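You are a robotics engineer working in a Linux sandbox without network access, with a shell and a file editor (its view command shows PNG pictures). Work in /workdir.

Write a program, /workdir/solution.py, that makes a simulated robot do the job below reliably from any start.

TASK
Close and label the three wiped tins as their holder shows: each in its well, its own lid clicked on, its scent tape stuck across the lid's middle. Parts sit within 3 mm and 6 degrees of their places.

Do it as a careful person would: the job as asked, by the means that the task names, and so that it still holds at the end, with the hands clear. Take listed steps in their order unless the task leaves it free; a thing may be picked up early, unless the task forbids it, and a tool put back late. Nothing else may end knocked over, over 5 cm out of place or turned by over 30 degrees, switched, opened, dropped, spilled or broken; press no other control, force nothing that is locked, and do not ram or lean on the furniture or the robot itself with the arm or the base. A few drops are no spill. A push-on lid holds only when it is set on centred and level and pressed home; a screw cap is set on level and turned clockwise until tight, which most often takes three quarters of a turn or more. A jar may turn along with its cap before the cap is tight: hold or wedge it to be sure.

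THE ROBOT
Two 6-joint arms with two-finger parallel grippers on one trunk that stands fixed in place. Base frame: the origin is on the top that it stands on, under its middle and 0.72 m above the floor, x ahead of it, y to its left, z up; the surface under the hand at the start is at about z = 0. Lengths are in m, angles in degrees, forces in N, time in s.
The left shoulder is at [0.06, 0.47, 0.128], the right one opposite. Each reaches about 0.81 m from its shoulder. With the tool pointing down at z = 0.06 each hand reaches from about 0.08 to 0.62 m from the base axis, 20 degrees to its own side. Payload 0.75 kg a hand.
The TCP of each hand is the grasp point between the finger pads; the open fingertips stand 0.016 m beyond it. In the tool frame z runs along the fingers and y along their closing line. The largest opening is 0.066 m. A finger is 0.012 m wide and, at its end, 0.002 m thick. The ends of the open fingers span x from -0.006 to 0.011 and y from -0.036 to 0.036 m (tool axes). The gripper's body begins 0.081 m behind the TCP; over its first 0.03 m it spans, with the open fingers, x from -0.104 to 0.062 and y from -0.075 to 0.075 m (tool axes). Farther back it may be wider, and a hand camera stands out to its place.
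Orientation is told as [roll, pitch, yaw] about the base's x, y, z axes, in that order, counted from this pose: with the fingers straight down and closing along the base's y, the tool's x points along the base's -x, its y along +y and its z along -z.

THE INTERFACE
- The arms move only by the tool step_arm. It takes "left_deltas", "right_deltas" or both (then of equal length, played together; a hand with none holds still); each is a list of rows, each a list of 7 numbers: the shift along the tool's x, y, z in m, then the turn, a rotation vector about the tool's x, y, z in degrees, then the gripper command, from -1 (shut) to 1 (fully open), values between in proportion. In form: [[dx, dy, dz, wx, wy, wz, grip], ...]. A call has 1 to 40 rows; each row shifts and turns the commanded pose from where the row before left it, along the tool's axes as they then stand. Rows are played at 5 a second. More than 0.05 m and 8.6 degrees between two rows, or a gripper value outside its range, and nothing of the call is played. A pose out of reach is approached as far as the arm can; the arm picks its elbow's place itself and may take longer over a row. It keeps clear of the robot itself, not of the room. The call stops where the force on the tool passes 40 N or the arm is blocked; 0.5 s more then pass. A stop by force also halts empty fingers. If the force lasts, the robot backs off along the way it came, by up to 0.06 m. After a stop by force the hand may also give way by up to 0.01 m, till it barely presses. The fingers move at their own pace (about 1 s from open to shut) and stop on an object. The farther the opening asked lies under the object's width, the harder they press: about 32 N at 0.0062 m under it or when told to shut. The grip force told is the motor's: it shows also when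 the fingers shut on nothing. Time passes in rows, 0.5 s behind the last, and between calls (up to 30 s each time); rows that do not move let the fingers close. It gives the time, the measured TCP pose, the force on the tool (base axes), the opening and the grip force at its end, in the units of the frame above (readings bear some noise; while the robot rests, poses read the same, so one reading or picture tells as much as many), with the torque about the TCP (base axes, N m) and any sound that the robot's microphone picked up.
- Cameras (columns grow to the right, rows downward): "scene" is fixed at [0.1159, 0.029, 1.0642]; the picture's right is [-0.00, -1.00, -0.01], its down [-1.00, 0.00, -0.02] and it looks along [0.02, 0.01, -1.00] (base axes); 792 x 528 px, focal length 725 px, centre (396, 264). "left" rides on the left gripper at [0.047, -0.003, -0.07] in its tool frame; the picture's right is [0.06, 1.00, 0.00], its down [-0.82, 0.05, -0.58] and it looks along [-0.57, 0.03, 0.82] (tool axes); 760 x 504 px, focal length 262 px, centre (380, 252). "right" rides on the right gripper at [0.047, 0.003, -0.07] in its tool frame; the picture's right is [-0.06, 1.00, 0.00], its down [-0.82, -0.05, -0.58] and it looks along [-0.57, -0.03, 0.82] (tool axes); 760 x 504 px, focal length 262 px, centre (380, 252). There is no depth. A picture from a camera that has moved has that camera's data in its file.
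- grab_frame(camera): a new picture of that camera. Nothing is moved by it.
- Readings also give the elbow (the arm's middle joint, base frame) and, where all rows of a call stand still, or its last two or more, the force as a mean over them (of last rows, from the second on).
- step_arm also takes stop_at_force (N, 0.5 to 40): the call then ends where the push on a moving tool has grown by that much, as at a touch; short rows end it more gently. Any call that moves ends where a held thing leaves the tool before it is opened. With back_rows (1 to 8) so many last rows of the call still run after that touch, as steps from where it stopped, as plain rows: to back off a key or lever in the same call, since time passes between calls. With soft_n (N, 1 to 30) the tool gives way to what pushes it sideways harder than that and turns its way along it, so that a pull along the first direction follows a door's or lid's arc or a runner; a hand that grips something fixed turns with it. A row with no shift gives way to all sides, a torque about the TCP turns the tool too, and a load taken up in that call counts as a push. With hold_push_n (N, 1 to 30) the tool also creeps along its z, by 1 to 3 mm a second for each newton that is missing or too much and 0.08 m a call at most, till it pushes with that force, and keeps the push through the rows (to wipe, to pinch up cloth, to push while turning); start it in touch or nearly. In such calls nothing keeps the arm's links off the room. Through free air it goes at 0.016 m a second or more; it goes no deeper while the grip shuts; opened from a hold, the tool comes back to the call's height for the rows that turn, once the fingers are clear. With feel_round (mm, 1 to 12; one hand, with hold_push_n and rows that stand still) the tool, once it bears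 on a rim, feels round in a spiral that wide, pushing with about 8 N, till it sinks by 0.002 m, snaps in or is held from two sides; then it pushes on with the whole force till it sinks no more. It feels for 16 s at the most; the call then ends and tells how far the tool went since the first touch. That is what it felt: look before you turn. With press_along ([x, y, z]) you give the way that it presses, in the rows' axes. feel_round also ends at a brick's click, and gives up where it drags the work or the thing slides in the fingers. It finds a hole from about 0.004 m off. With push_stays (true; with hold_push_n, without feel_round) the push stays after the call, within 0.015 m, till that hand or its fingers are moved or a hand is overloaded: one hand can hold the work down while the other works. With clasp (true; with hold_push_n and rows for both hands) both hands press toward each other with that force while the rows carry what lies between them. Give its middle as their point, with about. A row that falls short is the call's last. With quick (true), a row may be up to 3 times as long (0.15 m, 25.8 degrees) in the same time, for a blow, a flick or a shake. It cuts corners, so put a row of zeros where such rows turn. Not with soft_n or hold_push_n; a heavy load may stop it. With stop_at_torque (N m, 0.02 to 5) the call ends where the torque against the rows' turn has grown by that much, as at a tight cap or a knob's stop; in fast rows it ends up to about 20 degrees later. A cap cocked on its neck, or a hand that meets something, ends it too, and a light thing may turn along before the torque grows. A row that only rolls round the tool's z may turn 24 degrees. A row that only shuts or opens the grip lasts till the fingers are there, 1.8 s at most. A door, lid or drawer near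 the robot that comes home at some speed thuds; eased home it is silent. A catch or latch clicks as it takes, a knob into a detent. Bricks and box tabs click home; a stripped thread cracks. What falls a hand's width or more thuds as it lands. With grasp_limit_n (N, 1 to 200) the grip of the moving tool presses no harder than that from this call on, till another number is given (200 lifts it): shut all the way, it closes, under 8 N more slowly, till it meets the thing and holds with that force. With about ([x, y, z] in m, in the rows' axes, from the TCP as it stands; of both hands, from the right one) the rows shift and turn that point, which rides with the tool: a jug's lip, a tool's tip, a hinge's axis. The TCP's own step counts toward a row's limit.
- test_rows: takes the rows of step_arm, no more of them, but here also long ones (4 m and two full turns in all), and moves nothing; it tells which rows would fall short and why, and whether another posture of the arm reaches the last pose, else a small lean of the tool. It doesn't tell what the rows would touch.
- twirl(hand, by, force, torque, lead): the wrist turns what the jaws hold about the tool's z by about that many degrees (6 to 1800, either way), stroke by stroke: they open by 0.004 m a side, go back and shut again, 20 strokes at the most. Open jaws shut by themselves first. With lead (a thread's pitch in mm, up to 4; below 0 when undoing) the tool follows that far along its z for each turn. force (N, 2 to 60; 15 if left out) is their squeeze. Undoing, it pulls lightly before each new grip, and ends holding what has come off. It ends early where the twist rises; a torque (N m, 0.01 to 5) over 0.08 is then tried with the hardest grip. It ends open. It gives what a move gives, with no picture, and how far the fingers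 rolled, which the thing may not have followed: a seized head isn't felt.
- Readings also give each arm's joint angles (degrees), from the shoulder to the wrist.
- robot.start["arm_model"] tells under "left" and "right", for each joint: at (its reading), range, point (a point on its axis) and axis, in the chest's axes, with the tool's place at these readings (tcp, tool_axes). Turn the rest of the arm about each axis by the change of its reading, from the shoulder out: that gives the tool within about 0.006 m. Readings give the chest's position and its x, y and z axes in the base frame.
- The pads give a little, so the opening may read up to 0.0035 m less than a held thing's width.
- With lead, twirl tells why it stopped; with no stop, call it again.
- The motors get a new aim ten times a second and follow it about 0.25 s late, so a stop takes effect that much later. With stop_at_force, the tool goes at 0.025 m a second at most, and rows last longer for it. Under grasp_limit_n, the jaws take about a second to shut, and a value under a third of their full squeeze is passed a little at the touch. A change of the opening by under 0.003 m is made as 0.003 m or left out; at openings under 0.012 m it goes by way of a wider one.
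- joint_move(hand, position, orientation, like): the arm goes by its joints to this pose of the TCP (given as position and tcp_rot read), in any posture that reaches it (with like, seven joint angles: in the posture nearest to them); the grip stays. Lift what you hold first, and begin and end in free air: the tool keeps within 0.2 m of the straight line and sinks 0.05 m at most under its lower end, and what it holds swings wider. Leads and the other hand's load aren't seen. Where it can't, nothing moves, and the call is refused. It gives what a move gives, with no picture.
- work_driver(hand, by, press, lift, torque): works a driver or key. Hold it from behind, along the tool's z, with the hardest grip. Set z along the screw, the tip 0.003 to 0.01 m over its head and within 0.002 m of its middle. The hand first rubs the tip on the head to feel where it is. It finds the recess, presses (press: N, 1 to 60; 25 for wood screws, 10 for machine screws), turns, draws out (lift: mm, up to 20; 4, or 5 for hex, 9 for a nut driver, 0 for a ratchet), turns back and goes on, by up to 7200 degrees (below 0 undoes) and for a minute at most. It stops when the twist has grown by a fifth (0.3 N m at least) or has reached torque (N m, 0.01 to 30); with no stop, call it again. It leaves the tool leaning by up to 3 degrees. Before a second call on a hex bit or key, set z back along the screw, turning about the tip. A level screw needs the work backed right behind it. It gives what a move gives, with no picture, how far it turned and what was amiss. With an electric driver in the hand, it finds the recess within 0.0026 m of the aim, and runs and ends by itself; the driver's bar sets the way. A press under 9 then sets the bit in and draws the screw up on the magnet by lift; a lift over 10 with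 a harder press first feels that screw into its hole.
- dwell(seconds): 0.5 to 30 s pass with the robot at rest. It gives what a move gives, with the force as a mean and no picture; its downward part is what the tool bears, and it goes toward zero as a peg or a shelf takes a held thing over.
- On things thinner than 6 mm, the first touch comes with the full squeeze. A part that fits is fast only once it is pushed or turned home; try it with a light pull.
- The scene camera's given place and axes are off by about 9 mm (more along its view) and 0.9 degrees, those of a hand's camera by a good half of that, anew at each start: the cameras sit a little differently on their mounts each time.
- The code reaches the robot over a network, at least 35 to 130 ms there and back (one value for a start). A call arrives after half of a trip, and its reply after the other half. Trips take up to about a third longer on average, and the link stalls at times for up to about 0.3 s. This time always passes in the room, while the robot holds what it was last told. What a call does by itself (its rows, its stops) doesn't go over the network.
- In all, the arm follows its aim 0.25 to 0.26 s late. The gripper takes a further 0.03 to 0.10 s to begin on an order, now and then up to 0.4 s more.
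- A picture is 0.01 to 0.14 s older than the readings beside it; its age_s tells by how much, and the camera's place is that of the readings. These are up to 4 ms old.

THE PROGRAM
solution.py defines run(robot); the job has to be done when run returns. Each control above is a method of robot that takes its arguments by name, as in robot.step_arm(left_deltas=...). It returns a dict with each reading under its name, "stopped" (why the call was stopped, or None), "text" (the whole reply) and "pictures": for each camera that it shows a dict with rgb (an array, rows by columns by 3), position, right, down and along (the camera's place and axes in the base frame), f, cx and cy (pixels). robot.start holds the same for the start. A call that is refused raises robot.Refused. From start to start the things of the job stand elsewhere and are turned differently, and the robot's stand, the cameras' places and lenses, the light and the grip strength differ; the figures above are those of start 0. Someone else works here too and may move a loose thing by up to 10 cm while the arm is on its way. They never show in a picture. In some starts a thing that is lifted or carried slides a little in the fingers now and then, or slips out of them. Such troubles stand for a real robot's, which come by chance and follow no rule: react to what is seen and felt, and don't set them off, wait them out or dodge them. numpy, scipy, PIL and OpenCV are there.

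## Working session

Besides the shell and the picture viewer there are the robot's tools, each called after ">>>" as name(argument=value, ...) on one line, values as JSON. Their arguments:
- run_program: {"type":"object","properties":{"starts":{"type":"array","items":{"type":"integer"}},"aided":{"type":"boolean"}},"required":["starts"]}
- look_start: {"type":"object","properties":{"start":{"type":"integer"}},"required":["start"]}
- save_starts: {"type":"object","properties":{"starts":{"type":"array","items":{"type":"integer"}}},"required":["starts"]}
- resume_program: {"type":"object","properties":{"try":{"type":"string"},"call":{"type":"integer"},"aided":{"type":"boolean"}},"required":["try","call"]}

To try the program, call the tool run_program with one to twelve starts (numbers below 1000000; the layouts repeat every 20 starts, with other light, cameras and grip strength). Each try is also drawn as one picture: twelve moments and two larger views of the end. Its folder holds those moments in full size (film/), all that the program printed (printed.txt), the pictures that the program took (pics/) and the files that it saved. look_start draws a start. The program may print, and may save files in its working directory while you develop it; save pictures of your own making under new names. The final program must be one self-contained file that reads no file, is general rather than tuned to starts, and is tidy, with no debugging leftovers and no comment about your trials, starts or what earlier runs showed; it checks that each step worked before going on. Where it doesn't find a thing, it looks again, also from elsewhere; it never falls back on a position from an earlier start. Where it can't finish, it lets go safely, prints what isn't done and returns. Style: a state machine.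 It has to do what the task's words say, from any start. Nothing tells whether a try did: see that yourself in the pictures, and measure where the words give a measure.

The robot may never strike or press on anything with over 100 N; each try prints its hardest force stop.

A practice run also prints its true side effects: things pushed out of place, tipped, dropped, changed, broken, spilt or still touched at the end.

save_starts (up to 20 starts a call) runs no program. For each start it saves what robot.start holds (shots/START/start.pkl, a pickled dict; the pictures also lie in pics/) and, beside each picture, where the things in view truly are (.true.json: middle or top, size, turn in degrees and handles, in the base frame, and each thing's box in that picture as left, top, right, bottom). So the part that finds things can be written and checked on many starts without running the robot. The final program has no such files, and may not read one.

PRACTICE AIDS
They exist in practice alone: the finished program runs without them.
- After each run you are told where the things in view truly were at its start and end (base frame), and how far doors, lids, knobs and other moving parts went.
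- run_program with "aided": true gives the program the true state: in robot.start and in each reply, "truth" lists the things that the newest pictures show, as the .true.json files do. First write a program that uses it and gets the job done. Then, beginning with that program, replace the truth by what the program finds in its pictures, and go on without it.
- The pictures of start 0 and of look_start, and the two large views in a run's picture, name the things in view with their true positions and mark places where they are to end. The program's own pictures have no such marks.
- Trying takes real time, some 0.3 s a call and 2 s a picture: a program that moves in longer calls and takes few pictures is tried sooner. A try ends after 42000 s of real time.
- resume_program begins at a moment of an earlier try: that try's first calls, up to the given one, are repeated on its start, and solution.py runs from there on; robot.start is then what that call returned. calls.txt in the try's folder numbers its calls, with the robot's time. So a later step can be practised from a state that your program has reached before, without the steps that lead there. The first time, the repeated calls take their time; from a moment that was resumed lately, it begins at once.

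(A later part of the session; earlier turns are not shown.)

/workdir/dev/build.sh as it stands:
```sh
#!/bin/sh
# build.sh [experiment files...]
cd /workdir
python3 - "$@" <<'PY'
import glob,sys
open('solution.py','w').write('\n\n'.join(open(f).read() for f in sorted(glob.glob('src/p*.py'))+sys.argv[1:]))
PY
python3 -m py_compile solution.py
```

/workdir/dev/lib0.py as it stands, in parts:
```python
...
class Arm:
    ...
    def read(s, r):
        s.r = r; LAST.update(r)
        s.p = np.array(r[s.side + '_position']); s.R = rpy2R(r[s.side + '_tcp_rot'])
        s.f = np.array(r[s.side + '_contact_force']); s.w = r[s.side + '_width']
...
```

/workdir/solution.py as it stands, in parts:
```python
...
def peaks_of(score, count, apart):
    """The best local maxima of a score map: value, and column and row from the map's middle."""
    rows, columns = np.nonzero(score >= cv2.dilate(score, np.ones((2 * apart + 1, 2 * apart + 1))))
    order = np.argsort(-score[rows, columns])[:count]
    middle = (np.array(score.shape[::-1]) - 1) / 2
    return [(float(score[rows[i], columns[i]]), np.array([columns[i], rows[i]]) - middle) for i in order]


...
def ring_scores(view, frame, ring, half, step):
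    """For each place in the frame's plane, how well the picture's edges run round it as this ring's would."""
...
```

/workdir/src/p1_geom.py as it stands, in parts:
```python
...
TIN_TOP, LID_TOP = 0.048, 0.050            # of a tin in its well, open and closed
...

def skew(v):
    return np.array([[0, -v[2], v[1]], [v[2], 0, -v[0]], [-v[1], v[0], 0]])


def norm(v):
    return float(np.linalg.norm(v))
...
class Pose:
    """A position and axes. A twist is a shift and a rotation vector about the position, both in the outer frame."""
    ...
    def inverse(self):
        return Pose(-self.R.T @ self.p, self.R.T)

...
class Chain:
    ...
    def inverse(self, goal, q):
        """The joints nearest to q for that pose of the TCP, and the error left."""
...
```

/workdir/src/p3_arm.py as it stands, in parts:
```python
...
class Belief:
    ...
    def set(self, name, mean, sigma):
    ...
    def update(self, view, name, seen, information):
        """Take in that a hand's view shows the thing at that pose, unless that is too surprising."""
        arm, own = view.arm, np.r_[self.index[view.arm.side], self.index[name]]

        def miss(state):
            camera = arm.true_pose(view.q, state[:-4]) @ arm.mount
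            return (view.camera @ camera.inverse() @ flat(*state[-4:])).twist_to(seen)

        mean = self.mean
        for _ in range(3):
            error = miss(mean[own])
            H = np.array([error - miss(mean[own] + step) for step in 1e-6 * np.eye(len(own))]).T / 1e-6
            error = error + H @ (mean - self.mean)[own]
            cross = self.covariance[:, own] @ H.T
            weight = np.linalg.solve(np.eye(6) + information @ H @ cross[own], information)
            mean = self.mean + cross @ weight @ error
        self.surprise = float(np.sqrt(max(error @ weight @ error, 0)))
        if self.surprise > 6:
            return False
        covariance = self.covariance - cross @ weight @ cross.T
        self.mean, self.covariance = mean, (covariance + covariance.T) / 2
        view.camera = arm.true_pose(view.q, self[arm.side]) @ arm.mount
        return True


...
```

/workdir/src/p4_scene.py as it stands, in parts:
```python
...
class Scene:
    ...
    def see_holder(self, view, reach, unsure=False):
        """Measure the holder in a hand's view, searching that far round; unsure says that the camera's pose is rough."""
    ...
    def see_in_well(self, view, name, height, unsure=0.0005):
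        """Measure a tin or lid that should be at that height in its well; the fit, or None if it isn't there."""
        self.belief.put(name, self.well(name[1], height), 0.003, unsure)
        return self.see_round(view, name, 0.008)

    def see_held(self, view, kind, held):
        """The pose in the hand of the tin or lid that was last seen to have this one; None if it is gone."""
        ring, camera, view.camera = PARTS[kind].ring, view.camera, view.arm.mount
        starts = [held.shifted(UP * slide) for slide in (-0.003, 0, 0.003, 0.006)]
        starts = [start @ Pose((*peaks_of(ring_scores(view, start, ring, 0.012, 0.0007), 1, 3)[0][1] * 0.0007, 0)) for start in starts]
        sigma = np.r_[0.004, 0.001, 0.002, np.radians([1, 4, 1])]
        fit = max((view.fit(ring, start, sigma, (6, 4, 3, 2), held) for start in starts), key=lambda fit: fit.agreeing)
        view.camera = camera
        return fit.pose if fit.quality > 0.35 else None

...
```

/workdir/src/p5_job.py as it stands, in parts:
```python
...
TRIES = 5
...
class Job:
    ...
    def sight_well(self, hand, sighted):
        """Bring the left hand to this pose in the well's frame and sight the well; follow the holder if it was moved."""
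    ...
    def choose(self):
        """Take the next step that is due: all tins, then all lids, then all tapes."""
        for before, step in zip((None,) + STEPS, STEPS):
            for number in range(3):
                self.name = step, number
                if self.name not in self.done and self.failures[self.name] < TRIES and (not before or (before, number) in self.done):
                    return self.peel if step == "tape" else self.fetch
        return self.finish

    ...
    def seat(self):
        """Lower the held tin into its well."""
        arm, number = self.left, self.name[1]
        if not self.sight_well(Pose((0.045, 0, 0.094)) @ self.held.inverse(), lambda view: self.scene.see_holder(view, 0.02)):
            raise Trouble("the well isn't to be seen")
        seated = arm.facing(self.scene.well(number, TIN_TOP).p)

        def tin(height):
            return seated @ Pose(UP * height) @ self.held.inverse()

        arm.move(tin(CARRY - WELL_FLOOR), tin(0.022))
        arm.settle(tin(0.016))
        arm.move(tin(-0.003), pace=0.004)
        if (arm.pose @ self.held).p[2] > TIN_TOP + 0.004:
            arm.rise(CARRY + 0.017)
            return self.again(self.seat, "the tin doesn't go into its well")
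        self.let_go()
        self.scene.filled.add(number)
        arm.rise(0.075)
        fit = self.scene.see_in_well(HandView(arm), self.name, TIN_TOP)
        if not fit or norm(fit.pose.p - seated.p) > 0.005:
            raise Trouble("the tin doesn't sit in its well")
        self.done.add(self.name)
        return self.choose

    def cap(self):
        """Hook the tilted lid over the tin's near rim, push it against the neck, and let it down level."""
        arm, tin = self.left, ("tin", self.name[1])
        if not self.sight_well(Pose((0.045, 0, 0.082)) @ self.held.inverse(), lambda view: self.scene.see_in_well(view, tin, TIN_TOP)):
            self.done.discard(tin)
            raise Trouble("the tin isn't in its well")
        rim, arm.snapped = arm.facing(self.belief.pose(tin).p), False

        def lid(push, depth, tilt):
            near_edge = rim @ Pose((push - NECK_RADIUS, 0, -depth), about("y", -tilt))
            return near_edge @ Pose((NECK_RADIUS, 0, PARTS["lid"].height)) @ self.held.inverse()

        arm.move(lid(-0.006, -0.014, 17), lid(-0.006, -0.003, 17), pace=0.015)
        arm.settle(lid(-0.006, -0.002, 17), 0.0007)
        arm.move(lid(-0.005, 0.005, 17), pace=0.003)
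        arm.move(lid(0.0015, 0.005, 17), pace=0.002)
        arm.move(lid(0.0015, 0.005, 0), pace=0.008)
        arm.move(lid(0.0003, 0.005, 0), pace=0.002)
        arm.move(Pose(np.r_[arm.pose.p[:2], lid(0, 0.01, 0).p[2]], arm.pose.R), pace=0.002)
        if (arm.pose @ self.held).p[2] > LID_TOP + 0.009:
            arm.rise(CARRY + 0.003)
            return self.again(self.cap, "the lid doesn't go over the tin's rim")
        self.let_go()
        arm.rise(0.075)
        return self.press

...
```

```bash
cd /workdir && sed -n 251,490p src/p5*.py; cat dev/dbg.py
```

```text
                    self.push_on(spot, force)
        arm.rise(0.075)
        arm.grip(OPEN)
        if not arm.snapped:
            raise Trouble("the lid didn't snap")
        if not self.scene.see_in_well(HandView(arm), self.name, LID_TOP):
            raise Trouble("the lid isn't on its tin")
        self.done.add(self.name)
        return self.choose

    def peel(self):
        """Bend a tape's free end up with the lower finger, pinch it, and peel the tape off the block."""
        arm, name = self.right, self.name
        self.left.park()
        arm.rise(CLEAR)
        arm.opening = OPEN
        if name not in self.belief.index or self.failures[name]:
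            arm.park()
            self.scene.find_tapes(sorted(self.scene.on_block | {name[1]}))

        def grasp(tilt, swing, back=0.0, up=0.0, bent=False):
            crease = self.belief.pose(name) @ CREASE
            back += 0.005 * np.sin(np.radians(swing))      # a swung finger leads with a corner, which must stay off the crease
            tips = crease.p if bent else crease((-0.007, 0, up - 0.0015))
            return hand_at(tips - back * tape_axes(crease.yaw, tilt, 0)[:, 2], tape_axes(crease.yaw, tilt, swing))

        def goals(tilt, swing):
            return [grasp(70, swing, 0.04, 0.03), grasp(tilt + 15, swing, 0.045, 0.01), grasp(tilt, swing, 0.025),
                    grasp(tilt, swing), grasp(tilt, swing, up=CLEAR - BLOCK_TOP)]

        ways = itertools.product((35, 45, 55), (0, 15, 30))
        tilt, self.swing = arm.easiest(ways, goals, lambda tilt, swing: 0.04 * tilt + 0.03 * swing)
        arm.opening = 0.03
        arm.travel(*goals(tilt, self.swing)[:2])
        if not self.scene.see_tape(HandView(arm), name, (8, 5, 3, 2)):
            raise Trouble("the tape isn't where it was")
        arm.move(grasp(tilt, self.swing, 0.025))
        if not self.scene.see_tape(HandView(arm), name, (4, 3, 2)):
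            raise Trouble("the tape isn't where it was")
        arm.opening = 0.024
        arm.settle(grasp(tilt, self.swing, 0.02), 0.001)
        arm.move(grasp(tilt, self.swing), pace=0.005)
        arm.settle(grasp(tilt, self.swing))
        arm.grip(0.014)
        arm.move(grasp(tilt, self.swing, 0.0075, bent=True), pace=0.003)      # pinched unbent, the tape may be flicked away
        arm.grip(0)
        self.source, to_crease = arm.pose, 0.0095 + 0.005 * np.sin(np.radians(self.swing))
        along = Pose(TIP, about("y", -self.swing) @ tape_axes(0, 0, 0).T @ about("y", 5))
        self.held = along @ Pose((to_crease, 0, 0)) @ CREASE.inverse()
        arm.move(arm.pose.shifted(UP * (CLEAR - BLOCK_TOP)), pace=0.006)
        if HandView(arm).fit(TAPE_EDGES, self.belief.pose(name), spread(0.004, 0.001, 0.5, 4), (8, 5, 3, 2)).quality > 0.7:
            self.held = None
            raise Trouble("the tape stayed on the block")
        self.scene.on_block.discard(name[1])
        return self.lay

    def lid_views(self):
        """Views of the lid from where the left hand faces the right one."""
        for offset, height in (WATCH, (0.01, 0.04), (0, 0.07)):
            self.left.travel(self.over_tape(offset, height))
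            yield HandView(self.left)

    def lay(self):
        """Hold the tape over the lid, and see by the left camera how it sits in the fingers."""
        left, right, name, lid = self.left, self.right, self.name, ("lid", self.name[1])

        def hover(way, height, back=0.0):
            frame = flat(*self.belief.pose(lid).p, way[0])
            far_end = frame @ Pose((TAPE_LENGTH / 2 - 0.001 - back, 0, height), about("y", way[1] + 5))
            return far_end @ Pose((-TAPE_LENGTH / 2, 0, 0)) @ self.held.inverse()

        def goals(*way):
            return [hover(way, 0.045, 0.06), hover(way, 0.014, -0.005), hover(way, -0.024, 0.01), hover(way, -0.024, 0.036)]

        def cost(azimuth, tilt):
            pins = [hand_at(self.belief.pose(lid)(UP * height), pin_axes(azimuth, tilt)) for height in (0.06, 0)]
            crowding = max(0.012 - min(map(self.scene.clearance, goals(azimuth, tilt))), 0)
            return left.awkwardness(pins) + 600 * crowding + 0.02 * abs(azimuth + self.swing - 40) + 0.08 * abs(tilt - 45)

        way = self.azimuth, self.tilt = right.easiest(itertools.product(range(-15, 91, 15), (30, 35, 40, 45, 52)), goals, cost)
        right.travel(hover(way, 0.045, 0.06))
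        self.belief.loosen(lid, (0.002, 0.002, 0, 0))
        if not any(self.scene.see_round(view, lid, 0.008) for view in self.lid_views()):
            raise Trouble("the lid isn't where it was")
        if norm(left.pose.p - self.over_tape(*WATCH).p) > 0.012:
            left.travel(self.over_tape(*WATCH))
        right.travel(hover(way, 0.02, 0.01), hover(way, 0.013))
        sightings = 0
        for _ in range(4):
            view = HandView(left)
            self.belief.put(lid, Pose(lid_middle(view, self.belief.pose(lid).p)), 0.0005, 0.0003)
            tape = self.scene.track_tape(view, name, right.pose @ self.held, np.r_[0.001, 0.001, 0.0015, np.radians([2, 3, 2])])
            if tape:
                self.held, sightings = right.pose.inverse() @ tape, sightings + 1
            miss = right.pose.twist_to(hover(way, 0.01))
            if sightings > 1 and norm(miss[:2]) < 0.0015 and norm(miss[3:]) < 0.06:
                break
            right.settle(hover(way, 0.01), 0.0015)
        if not sightings and self.failures[name] < 2:
            raise Trouble("the tape isn't made out in the fingers")
        return self.lower

    def lower(self):
        """Let the tape down with its far end on the lid, and steer that end by the left camera until it sticks."""
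        right, middle = self.right, self.belief.pose(("lid", self.name[1])).p
        for height in (0.021, 0.017, 0.014, 0.011, 0.008, 0.005, -0.001):
            tape = right.pose @ self.held @ CREASE
            profile = bent_tape(tape.tilt, tape.p[2] - middle[2])
            laid = flat(*tape.p[:2], middle[2], tape.yaw) @ Pose((-profile[1, 0], 0, 0))
            if 0 < height < 0.02:
                shift = self.scene.track_bent_tape(HandView(self.left), self.name, profile, laid)
                if shift is not None:
                    tape = tape.shifted(shift)
                    self.held = right.pose.inverse() @ tape @ CREASE.inverse()
            goal = flat(*middle, laid.yaw)((bent_tape(tape.tilt, height)[1, 0], 0, height))
            right.move(right.pose.shifted(goal - tape.p), pace=0.003, learn=height > 0)
        return self.pin

    def over_tape(self, offset, height):
        """The left hand's pose with its fingertips over the laid tape, that far along it from the lid's middle."""
        tips = flat(*self.belief.pose(("lid", self.name[1])).p, self.azimuth)((offset, 0, height))
        return hand_at(tips, pin_axes(self.azimuth, self.tilt))

    def pin(self):
        """Hold the tape down with the left fingers, since it sticks to the right ones too."""
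        self.left.grip(0)
        self.left.move(self.over_tape(0.006, 0.012), pace=0.01)
        self.left.move(self.over_tape(0.006, 0.008))
        self.left.move(self.over_tape(0.006, -0.004), pace=0.003)
        return self.release

    def release(self):
        """Open the right fingers and draw them off the tape, level with the lid."""
        right, along = self.right, about("z", self.azimuth)[:, 0]
        self.held, right.opening = None, 0.013
        opened = right.pose @ Pose((0, 0.006 * np.sign(right.pose.R[2, 1]), 0))
        right.move(opened, pace=0.002)
        right.move(opened.shifted(-along * 0.025), pace=0.002)
        right.move(right.pose.shifted(UP * 0.05 - along * 0.02))
        return self.rub

    def rub(self):
        """Press the tape down all along."""
        left, finger = self.left, self.over_tape
        left.move(finger(0.006, 0.01), pace=0.006)
        for offset in (-0.004, -0.012, -0.02, 0.013, 0.02):
            left.move(finger(offset, 0.008), pace=0.01)
            left.move(finger(offset, -0.003), finger(offset, 0.008), pace=0.004)
        return self.inspect

    def inspect(self):
        """See that the tape lies across the lid's middle."""
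        left, lid = self.left, self.belief.pose(("lid", self.name[1]))
        left.rise(LID_TOP + 0.015)
        left.opening = OPEN
        for view in self.lid_views():
            middle = lid_middle(view, lid.p)
            tape = self.scene.track_tape(view, self.name, flat(*middle, self.azimuth), spread(0.001, 0.0005, 0.5, 2))
            if tape and norm((tape.p - middle)[:2]) < 0.003:
                self.done.add(self.name)
                return self.choose
        self.failures[self.name] = TRIES      # a tape that is stuck down can't be taken up again
        raise Trouble("the tape doesn't lie across the lid's middle")

    def put_back(self):
        """Set a tin or lid down where it was taken; if it has fallen, note where that was."""
        left, part = self.left, PARTS[self.name[0]]
        if self.held and left.width > 2 * part.radius - 0.0045:
            left.rise(CARRY + part.height - part.grip_depth)
            left.travel(Pose((*self.source.p[:2], left.pose.p[2]), self.source.R), self.source.shifted(UP * 0.02))
            left.settle(self.source.shifted(UP * 0.015), 0.001)
            left.move(self.source, pace=0.005)
            self.let_go()
        elif self.held:
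            self.belief.put(self.name, Pose((*left.pose.p[:2], part.height)), 0.03, 0.02)
        return self.withdraw

    def back_off(self):
        """Draw the right fingers back from the block, so that they don't lift a tape with them."""
        if self.held:
            return self.stand_by
        self.right.grip(0.024)
        if self.right.pose(TIP)[2] < BLOCK_TOP + 0.02:
            self.right.move(self.right.pose @ Pose((0, 0, -0.03)), pace=0.005)
        return self.withdraw

    def stand_by(self):
        """Take the held tape aside, and sight its lid anew from above."""
        lid = "lid", self.name[1]
        self.left.park()
        self.right.park()
        if self.failures[self.name] >= TRIES:
            return self.give_back
        if not self.sight_well(hand_at((0, 0, 0.08), DOWNWARD), lambda view: self.scene.see_in_well(view, lid, LID_TOP)):
            raise Trouble("the lid isn't to be found")
        self.left.park()
        return self.lay

    def give_back(self):
        """Stick the held tape back on the block. It may cling to a finger, so no other tape is taken."""
        self.held = None
        self.failures.update({("tape", number): TRIES for number in range(3) if number != self.name[1]})
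        self.right.travel(self.source.shifted(UP * (CLEAR - BLOCK_TOP)))
        self.right.move(self.source, pace=0.006)
        return self.back_off

    def withdraw(self):
        """Open the left hand, and get both hands clear."""
        self.held = None
        self.left.grip(OPEN)
        self.left.rise(TRAVEL)
        self.right.rise(CLEAR)
        if self.name is None:
            return self.survey if self.failures[None] < 3 else self.finish
        return self.choose

    def finish(self):
        self.right.park()
        self.left.park()
        return self.report

    def report(self):
        for number in range(3):
            for step in STEPS:
                if (step, number) not in self.done:
                    print(f"Not done: the tin for well {number + 1} {UNDONE[step]}.")
        return None


def run(robot):
    Job(robot).run()
# ---- debugging wrapper (dev only)
import pickle, sys
np.set_printoptions(precision=1,suppress=True,linewidth=200)
U=np.array([1e3,1e3,1e3,57.3,57.3,57.3])
class D: n=0; truth=None; log=None; job=None; seen={}; calls=0; t=0
def log(*a): print(f'[{D.calls} {D.t:.0f}s]',*a,file=D.log,flush=True)
def _things(name):
    T=D.truth or []; T=T['things'] if isinstance(T,dict) else T
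    return [t for t in T if t['name']==name]
LABEL={'tin':'wiped tin','lid':'push lid','tape':'scent tape','holder':'tin holder'}
def near(kind,p):
    T=_things(LABEL[kind])
    if not T: return ''
    t=min(T,key=lambda t:norm((np.array(t['centre'])-p)[:2])); return f"T{np.array(t['centre'])*1e3} z{t['foot_top_z']} tilt{t['tilt']} yaw{t['yaw']}"
class Spy:
    def __init__(s,r): s.r=r; s.start=r.start; s.Refused=r.Refused
    def __getattr__(s,k):
        def f(**kw):
            r=getattr(s.r,k)(**kw); D.calls+=1; D.t=r.get('t',D.t)
            if k=='grab_frame': D.truth=r.get('truth')
            ex=[l for l in r['text'].split('\n') if 'heard' in l]
            if r.get('stopped') or ex: log('!!',k,r.get('stopped'),ex)
            return r
        return f
def wrap(cls,name,show):
    f=getattr(cls,name)
    def g(s,*a,**k):
        r=f(s,*a,**k); show(s,r,*a,**k); return r
    g.__name__=name; setattr(cls,name,g)
def dumpview(v,r,arm):
    fr=sys._getframe(2); names=[]
    while fr:
        if type(fr.f_locals.get('self')).__name__ in ('Job','Scene') and fr.f_code.co_name not in ('run','look_down','g'): names.append(fr.f_code.co_name)
        fr=fr.f_back
    tag='_'.join(names[::-1][:2]); J=D.job
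    pic=dict(v.picture); pic['rgb']=cv2.imencode('.png',np.ascontiguousarray(pic['rgb']))[1]
    pickle.dump(dict(pic=pic,cam=vars(v.camera),tool=vars(arm.pose),width=arm.width,truth=D.truth,q=arm.q,side=arm.side,mount=arm.mount and vars(arm.mount),name=J.name,held=J.held and vars(J.held),other=vars(J.right.pose),belief={k:J.belief[k] for k in J.belief.index}),open(f'{D.n:03d}_{tag}.pkl','wb')); log('view',D.n,tag); D.n+=1
wrap(HandView,'__init__',dumpview)
_fit=View.fit
def fit(s,*a,**k):
    D.last=_fit(s,*a,**k); D.fits=getattr(D,'fits',[])[-3:]+[D.last]; fr=sys._getframe(1)
    return D.last
View.fit=fit
wrap(Belief,'update',lambda s,r,v,name,seen,info: log('  upd',name,r,'surprise %.1f'%s.surprise,s[name][:3]*1e3,near(name if name=='holder' else name[0],s[name][:3])))
wrap(Scene,'see_holder',lambda s,r,*a,**k: log('  holder',r,'q %.2f'%D.last.quality,D.last.visible))
wrap(Scene,'see_round',lambda s,r,v,name,*a: log('  round',name,bool(r),'q %.2f %.2f'%(D.fits[-2].quality,D.last.quality),D.last.visible,(r or D.last).pose.p*1e3,'tilt %.1f'%D.last.pose.tilt,near(name[0],D.last.pose.p)))
wrap(Scene,'see_tape',lambda s,r,v,name,reach: log('  tape',name,bool(r),'q %.2f'%D.last.quality,[round(search_plan(v,l,D.last.pose@LOOK_MIDDLE,.002,[0],.0005)[0][0],2) for l in s.tape_looks.values()]))
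wrap(Scene,'see_held',lambda s,r,v,kind,held: log('  held',r and held.twist_to(r)*U,'q %.2f'%max(f.quality for f in D.fits),r and ((v.arm.pose@r).p*1e3),near(kind,v.arm.pose.p)))
wrap(Scene,'track_tape',lambda s,r,v,name,guess,sigma: log('  track',r and np.r_[guess.inverse()(r.p)*1e3,rotvec(guess.R.T@r.R)*57.3],'q %.2f'%D.last.quality,r and (r.p*1e3,round(r.tilt),round(r.yaw)),near('tape',guess.p),'lid',s.belief['lid',name[1]][:3]*1e3,near('lid',guess.p)))
wrap(Scene,'track_bent_tape',lambda s,r,v,name,prof,laid: log('  bent h %.1f'%(prof[1,2]*1e3),'guess',(laid.p-s.belief['lid',name[1]][:3])@laid.R*1e3,'shift',r if r is None else r@laid.R*1e3))
wrap(Scene,'rounds_in',lambda s,r,views,kind,*a: log('  rounds',kind,*[f'\n      {x:.2f} {p.p*1e3} {np.round(c*10)}' for x,p,c in r]))
wrap(Scene,'read_legend',lambda s,r: log('  dots',[np.round(s.colours['dot',i]*10) for i in range(3)]))
wrap(Scene,'calibrate',lambda s,r,arm: log('  cal',arm.side,np.degrees(s.belief[arm.side][:6]),s.belief[arm.side][6:9]*1e3))
wrap(Arm,'easiest',lambda s,r,w,g,c: log('  plan',r,'awk %.1f'%s.awkwardness(g(*r))))
wrap(Arm,'reaches',lambda s,r,*g: r or log('  unreach',s.side))
wrap(Arm,'grip',lambda s,r,o: log('  grip',s.side,o,s.width,s.reply[s.side+'_gripper_force'],s.pose(TIP)*1e3))
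_play=Arm.play
def play(s,aims):
    r=_play(s,aims); fr=sys._getframe(1)
    if fr.f_code.co_name=='push_on': log('  press %.3f'%fr.f_locals['depth'],s.reply['left_contact_force'],s.pose(TIP)*1e3)
    return r
Arm.play=play
wrap(Job,'grasp_angles',lambda s,r,t: log('  angles',r))
wrap(Job,'again',lambda s,r,st,why: log('AGAIN',why))
D.moves=[]
_move0=Arm.move
def move0(s,*goals,**k):
    q0=s.q; r=_move0(s,*goals,**k); fr=sys._getframe(1)
    D.moves.append((D.calls,s.side,fr.f_code.co_name,fr.f_lineno,q0,s.joints_for(goals[-1],s.q),s.q,s.aim,s.pose.twist_to(goals[-1]))); return r
Arm.move=move0
def state(name):
    f=getattr(Job,name)
    def g(s):
        if name!='choose': log('==',name,s.name); pickle.dump(snapshot(s),open(f'state_{D.calls:04d}_{name}.pkl','wb'))
        try: return f(s)
        except Trouble as e: log('TROUBLE',name,e); raise
    g.__name__=name; setattr(Job,name,g)
def peek(name):
    f=getattr(Job,name)
    def g(s):
        r=f(s); HandView(s.left); p=s.belief['lid',s.name[1]][:3]; log('  peek',name,near('tape',p),near('lid',p),near('tin',p)); return r
    g.__name__=name; setattr(Job,name,g)
peek('lower'); peek('release')
def snapshot(J):
    P=lambda d,skip: {k:(('pose',vars(v)) if isinstance(v,Pose) else v) for k,v in d.items() if k not in skip and not callable(v) or isinstance(v,Pose)}
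    return dict(job=P(vars(J),('robot','belief','left','right','scene')),belief=vars(J.belief),scene=P(vars(J.scene),('robot','belief','left','right')),left=P(vars(J.left),('robot','belief','chain','reply','other')),right=P(vars(J.right),('robot','belief','chain','reply','other')),model=J.robot.start['arm_model'],n=D.n,calls=D.calls)
for _n in STATES if 'STATES' in globals() else ('survey','choose','fetch','seat','cap','press','peel','lay','lower','pin','release','rub','inspect','put_back','back_off','stand_by','give_back','withdraw','finish'): state(_n)
def run(robot):
    D.log=open('log.txt','w'); R=globals().get('RESUME')
    if R: d=pickle.load(open(R,'rb')); robot.start['arm_model']=d['model']
    D.job=J=Job(Spy(robot))
    if R:
        for o,k in ((J,'job'),(J.belief,'belief'),(J.scene,'scene'),(J.left,'left'),(J.right,'right')): vars(o).update({a:(Pose(**b[1]) if isinstance(b,tuple) and b and b[0]=='pose' else b) for a,b in d[k].items()})
        D.n,D.calls=d['n'],d['calls']; J.survey=getattr(J,R.split('/')[-1][11:-4])
    J.run(); pickle.dump(D.moves,open('moves.pkl','wb')); log('end',sorted(J.done),dict(J.failures))
```

```bash
cd /workdir && cp -r src dev/old/src_c7 && python3 - <<'E'
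p='src/p3_arm.py'; s=open(p).read()
a='''        self.surprise = float(np.sqrt(max(error @ weight @ error, 0)))
        if self.surprise > 6:
'''
b='''        if error @ weight @ error > 6 ** 2:
'''
assert a in s; open(p,'w').write(s.replace(a,b))
p='dev/dbg.py'; s=open(p).read()
a="'surprise %.1f'%s.surprise,"
assert a in s; open(p,'w').write(s.replace(a,''))
E
dev/build.sh && wc solution.py && (python3 -m pyflakes solution.py 2>&1 | head; awk '{ if (length($0)>130) print FILENAME": "FNR": "length($0) }' solution.py); grep -n "open(\|truth\|pickle" solution.py
python3 - <<'E'
import ast,re,collections
s=open('/workdir/solution.py').read()
t=ast.parse(s)
names=set()
for n in ast.walk(t):
    if isinstance(n,(ast.FunctionDef,ast.ClassDef)): names.add(n.name)
for n in t.body:
    if isinstance(n,ast.Assign):
        for x in ast.walk(n):
            if isinstance(x,ast.Name) and isinstance(x.ctx,ast.Store): names.add(x.id)
for n in sorted(names):
    c=len(re.findall(r'\b'+n+r'\b',s))
    if c<2: print('unused',n)
E
```

```text
 1584  9343 79918 solution.py
python3.13: No module named pyflakes
solution.py: 1040: 135
solution.py: 1231: 133
solution.py: 1299: 135
unused __add__
unused __call__
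unused __matmul__
unused skew
```

```bash
cd /workdir && python3 - <<'E'
def rep(p,a,b):
    s=open(p).read(); assert s.count(a)==1,(p,a); open(p,'w').write(s.replace(a,b))
rep('src/p1_geom.py','''def skew(v):
    return np.array([[0, -v[2], v[1]], [v[2], 0, -v[0]], [-v[1], v[0], 0]])


''','')
rep('src/p4_scene.py','''        starts = [start @ Pose((*peaks_of(ring_scores(view, start, ring, 0.012, 0.0007), 1, 3)[0][1] * 0.0007, 0)) for start in starts]
''','''        places = [peaks_of(ring_scores(view, start, ring, 0.012, 0.0007), 1, 3)[0][1] for start in starts]
        starts = [start @ Pose((*place * 0.0007, 0)) for start, place in zip(starts, places)]
''')
rep('src/p5_job.py','''                self.name = step, number
                if self.name not in self.done and self.failures[self.name] < TRIES and (not before or (before, number) in self.done):
''','''                self.name, due = (step, number), not before or (before, number) in self.done
                if due and self.name not in self.done and self.failures[self.name] < TRIES:
''')
rep('src/p5_job.py','''        if not self.sight_well(Pose((0.045, 0, 0.082)) @ self.held.inverse(), lambda view: self.scene.see_in_well(view, tin, TIN_TOP)):
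''','''        beside = Pose((0.045, 0, 0.082)) @ self.held.inverse()
        if not self.sight_well(beside, lambda view: self.scene.see_in_well(view, tin, TIN_TOP)):
''')
rep('src/p5_job.py','''        if not self.sight_well(Pose((0.045, 0, 0.094)) @ self.held.inverse(), lambda view: self.scene.see_holder(view, 0.02)):
''','''        beside = Pose((0.045, 0, 0.094)) @ self.held.inverse()
        if not self.sight_well(beside, lambda view: self.scene.see_holder(view, 0.02)):
''')
E
dev/build.sh && awk '{ if (length($0)>130) print FILENAME": "FNR": "length($0) }' solution.py; tail -5 solution.py; md5sum solution.py
```

```text
        return None


def run(robot):
    Job(robot).run()
7f2adfc2d54ba4d4a8493eb56e00e784  solution.py
```

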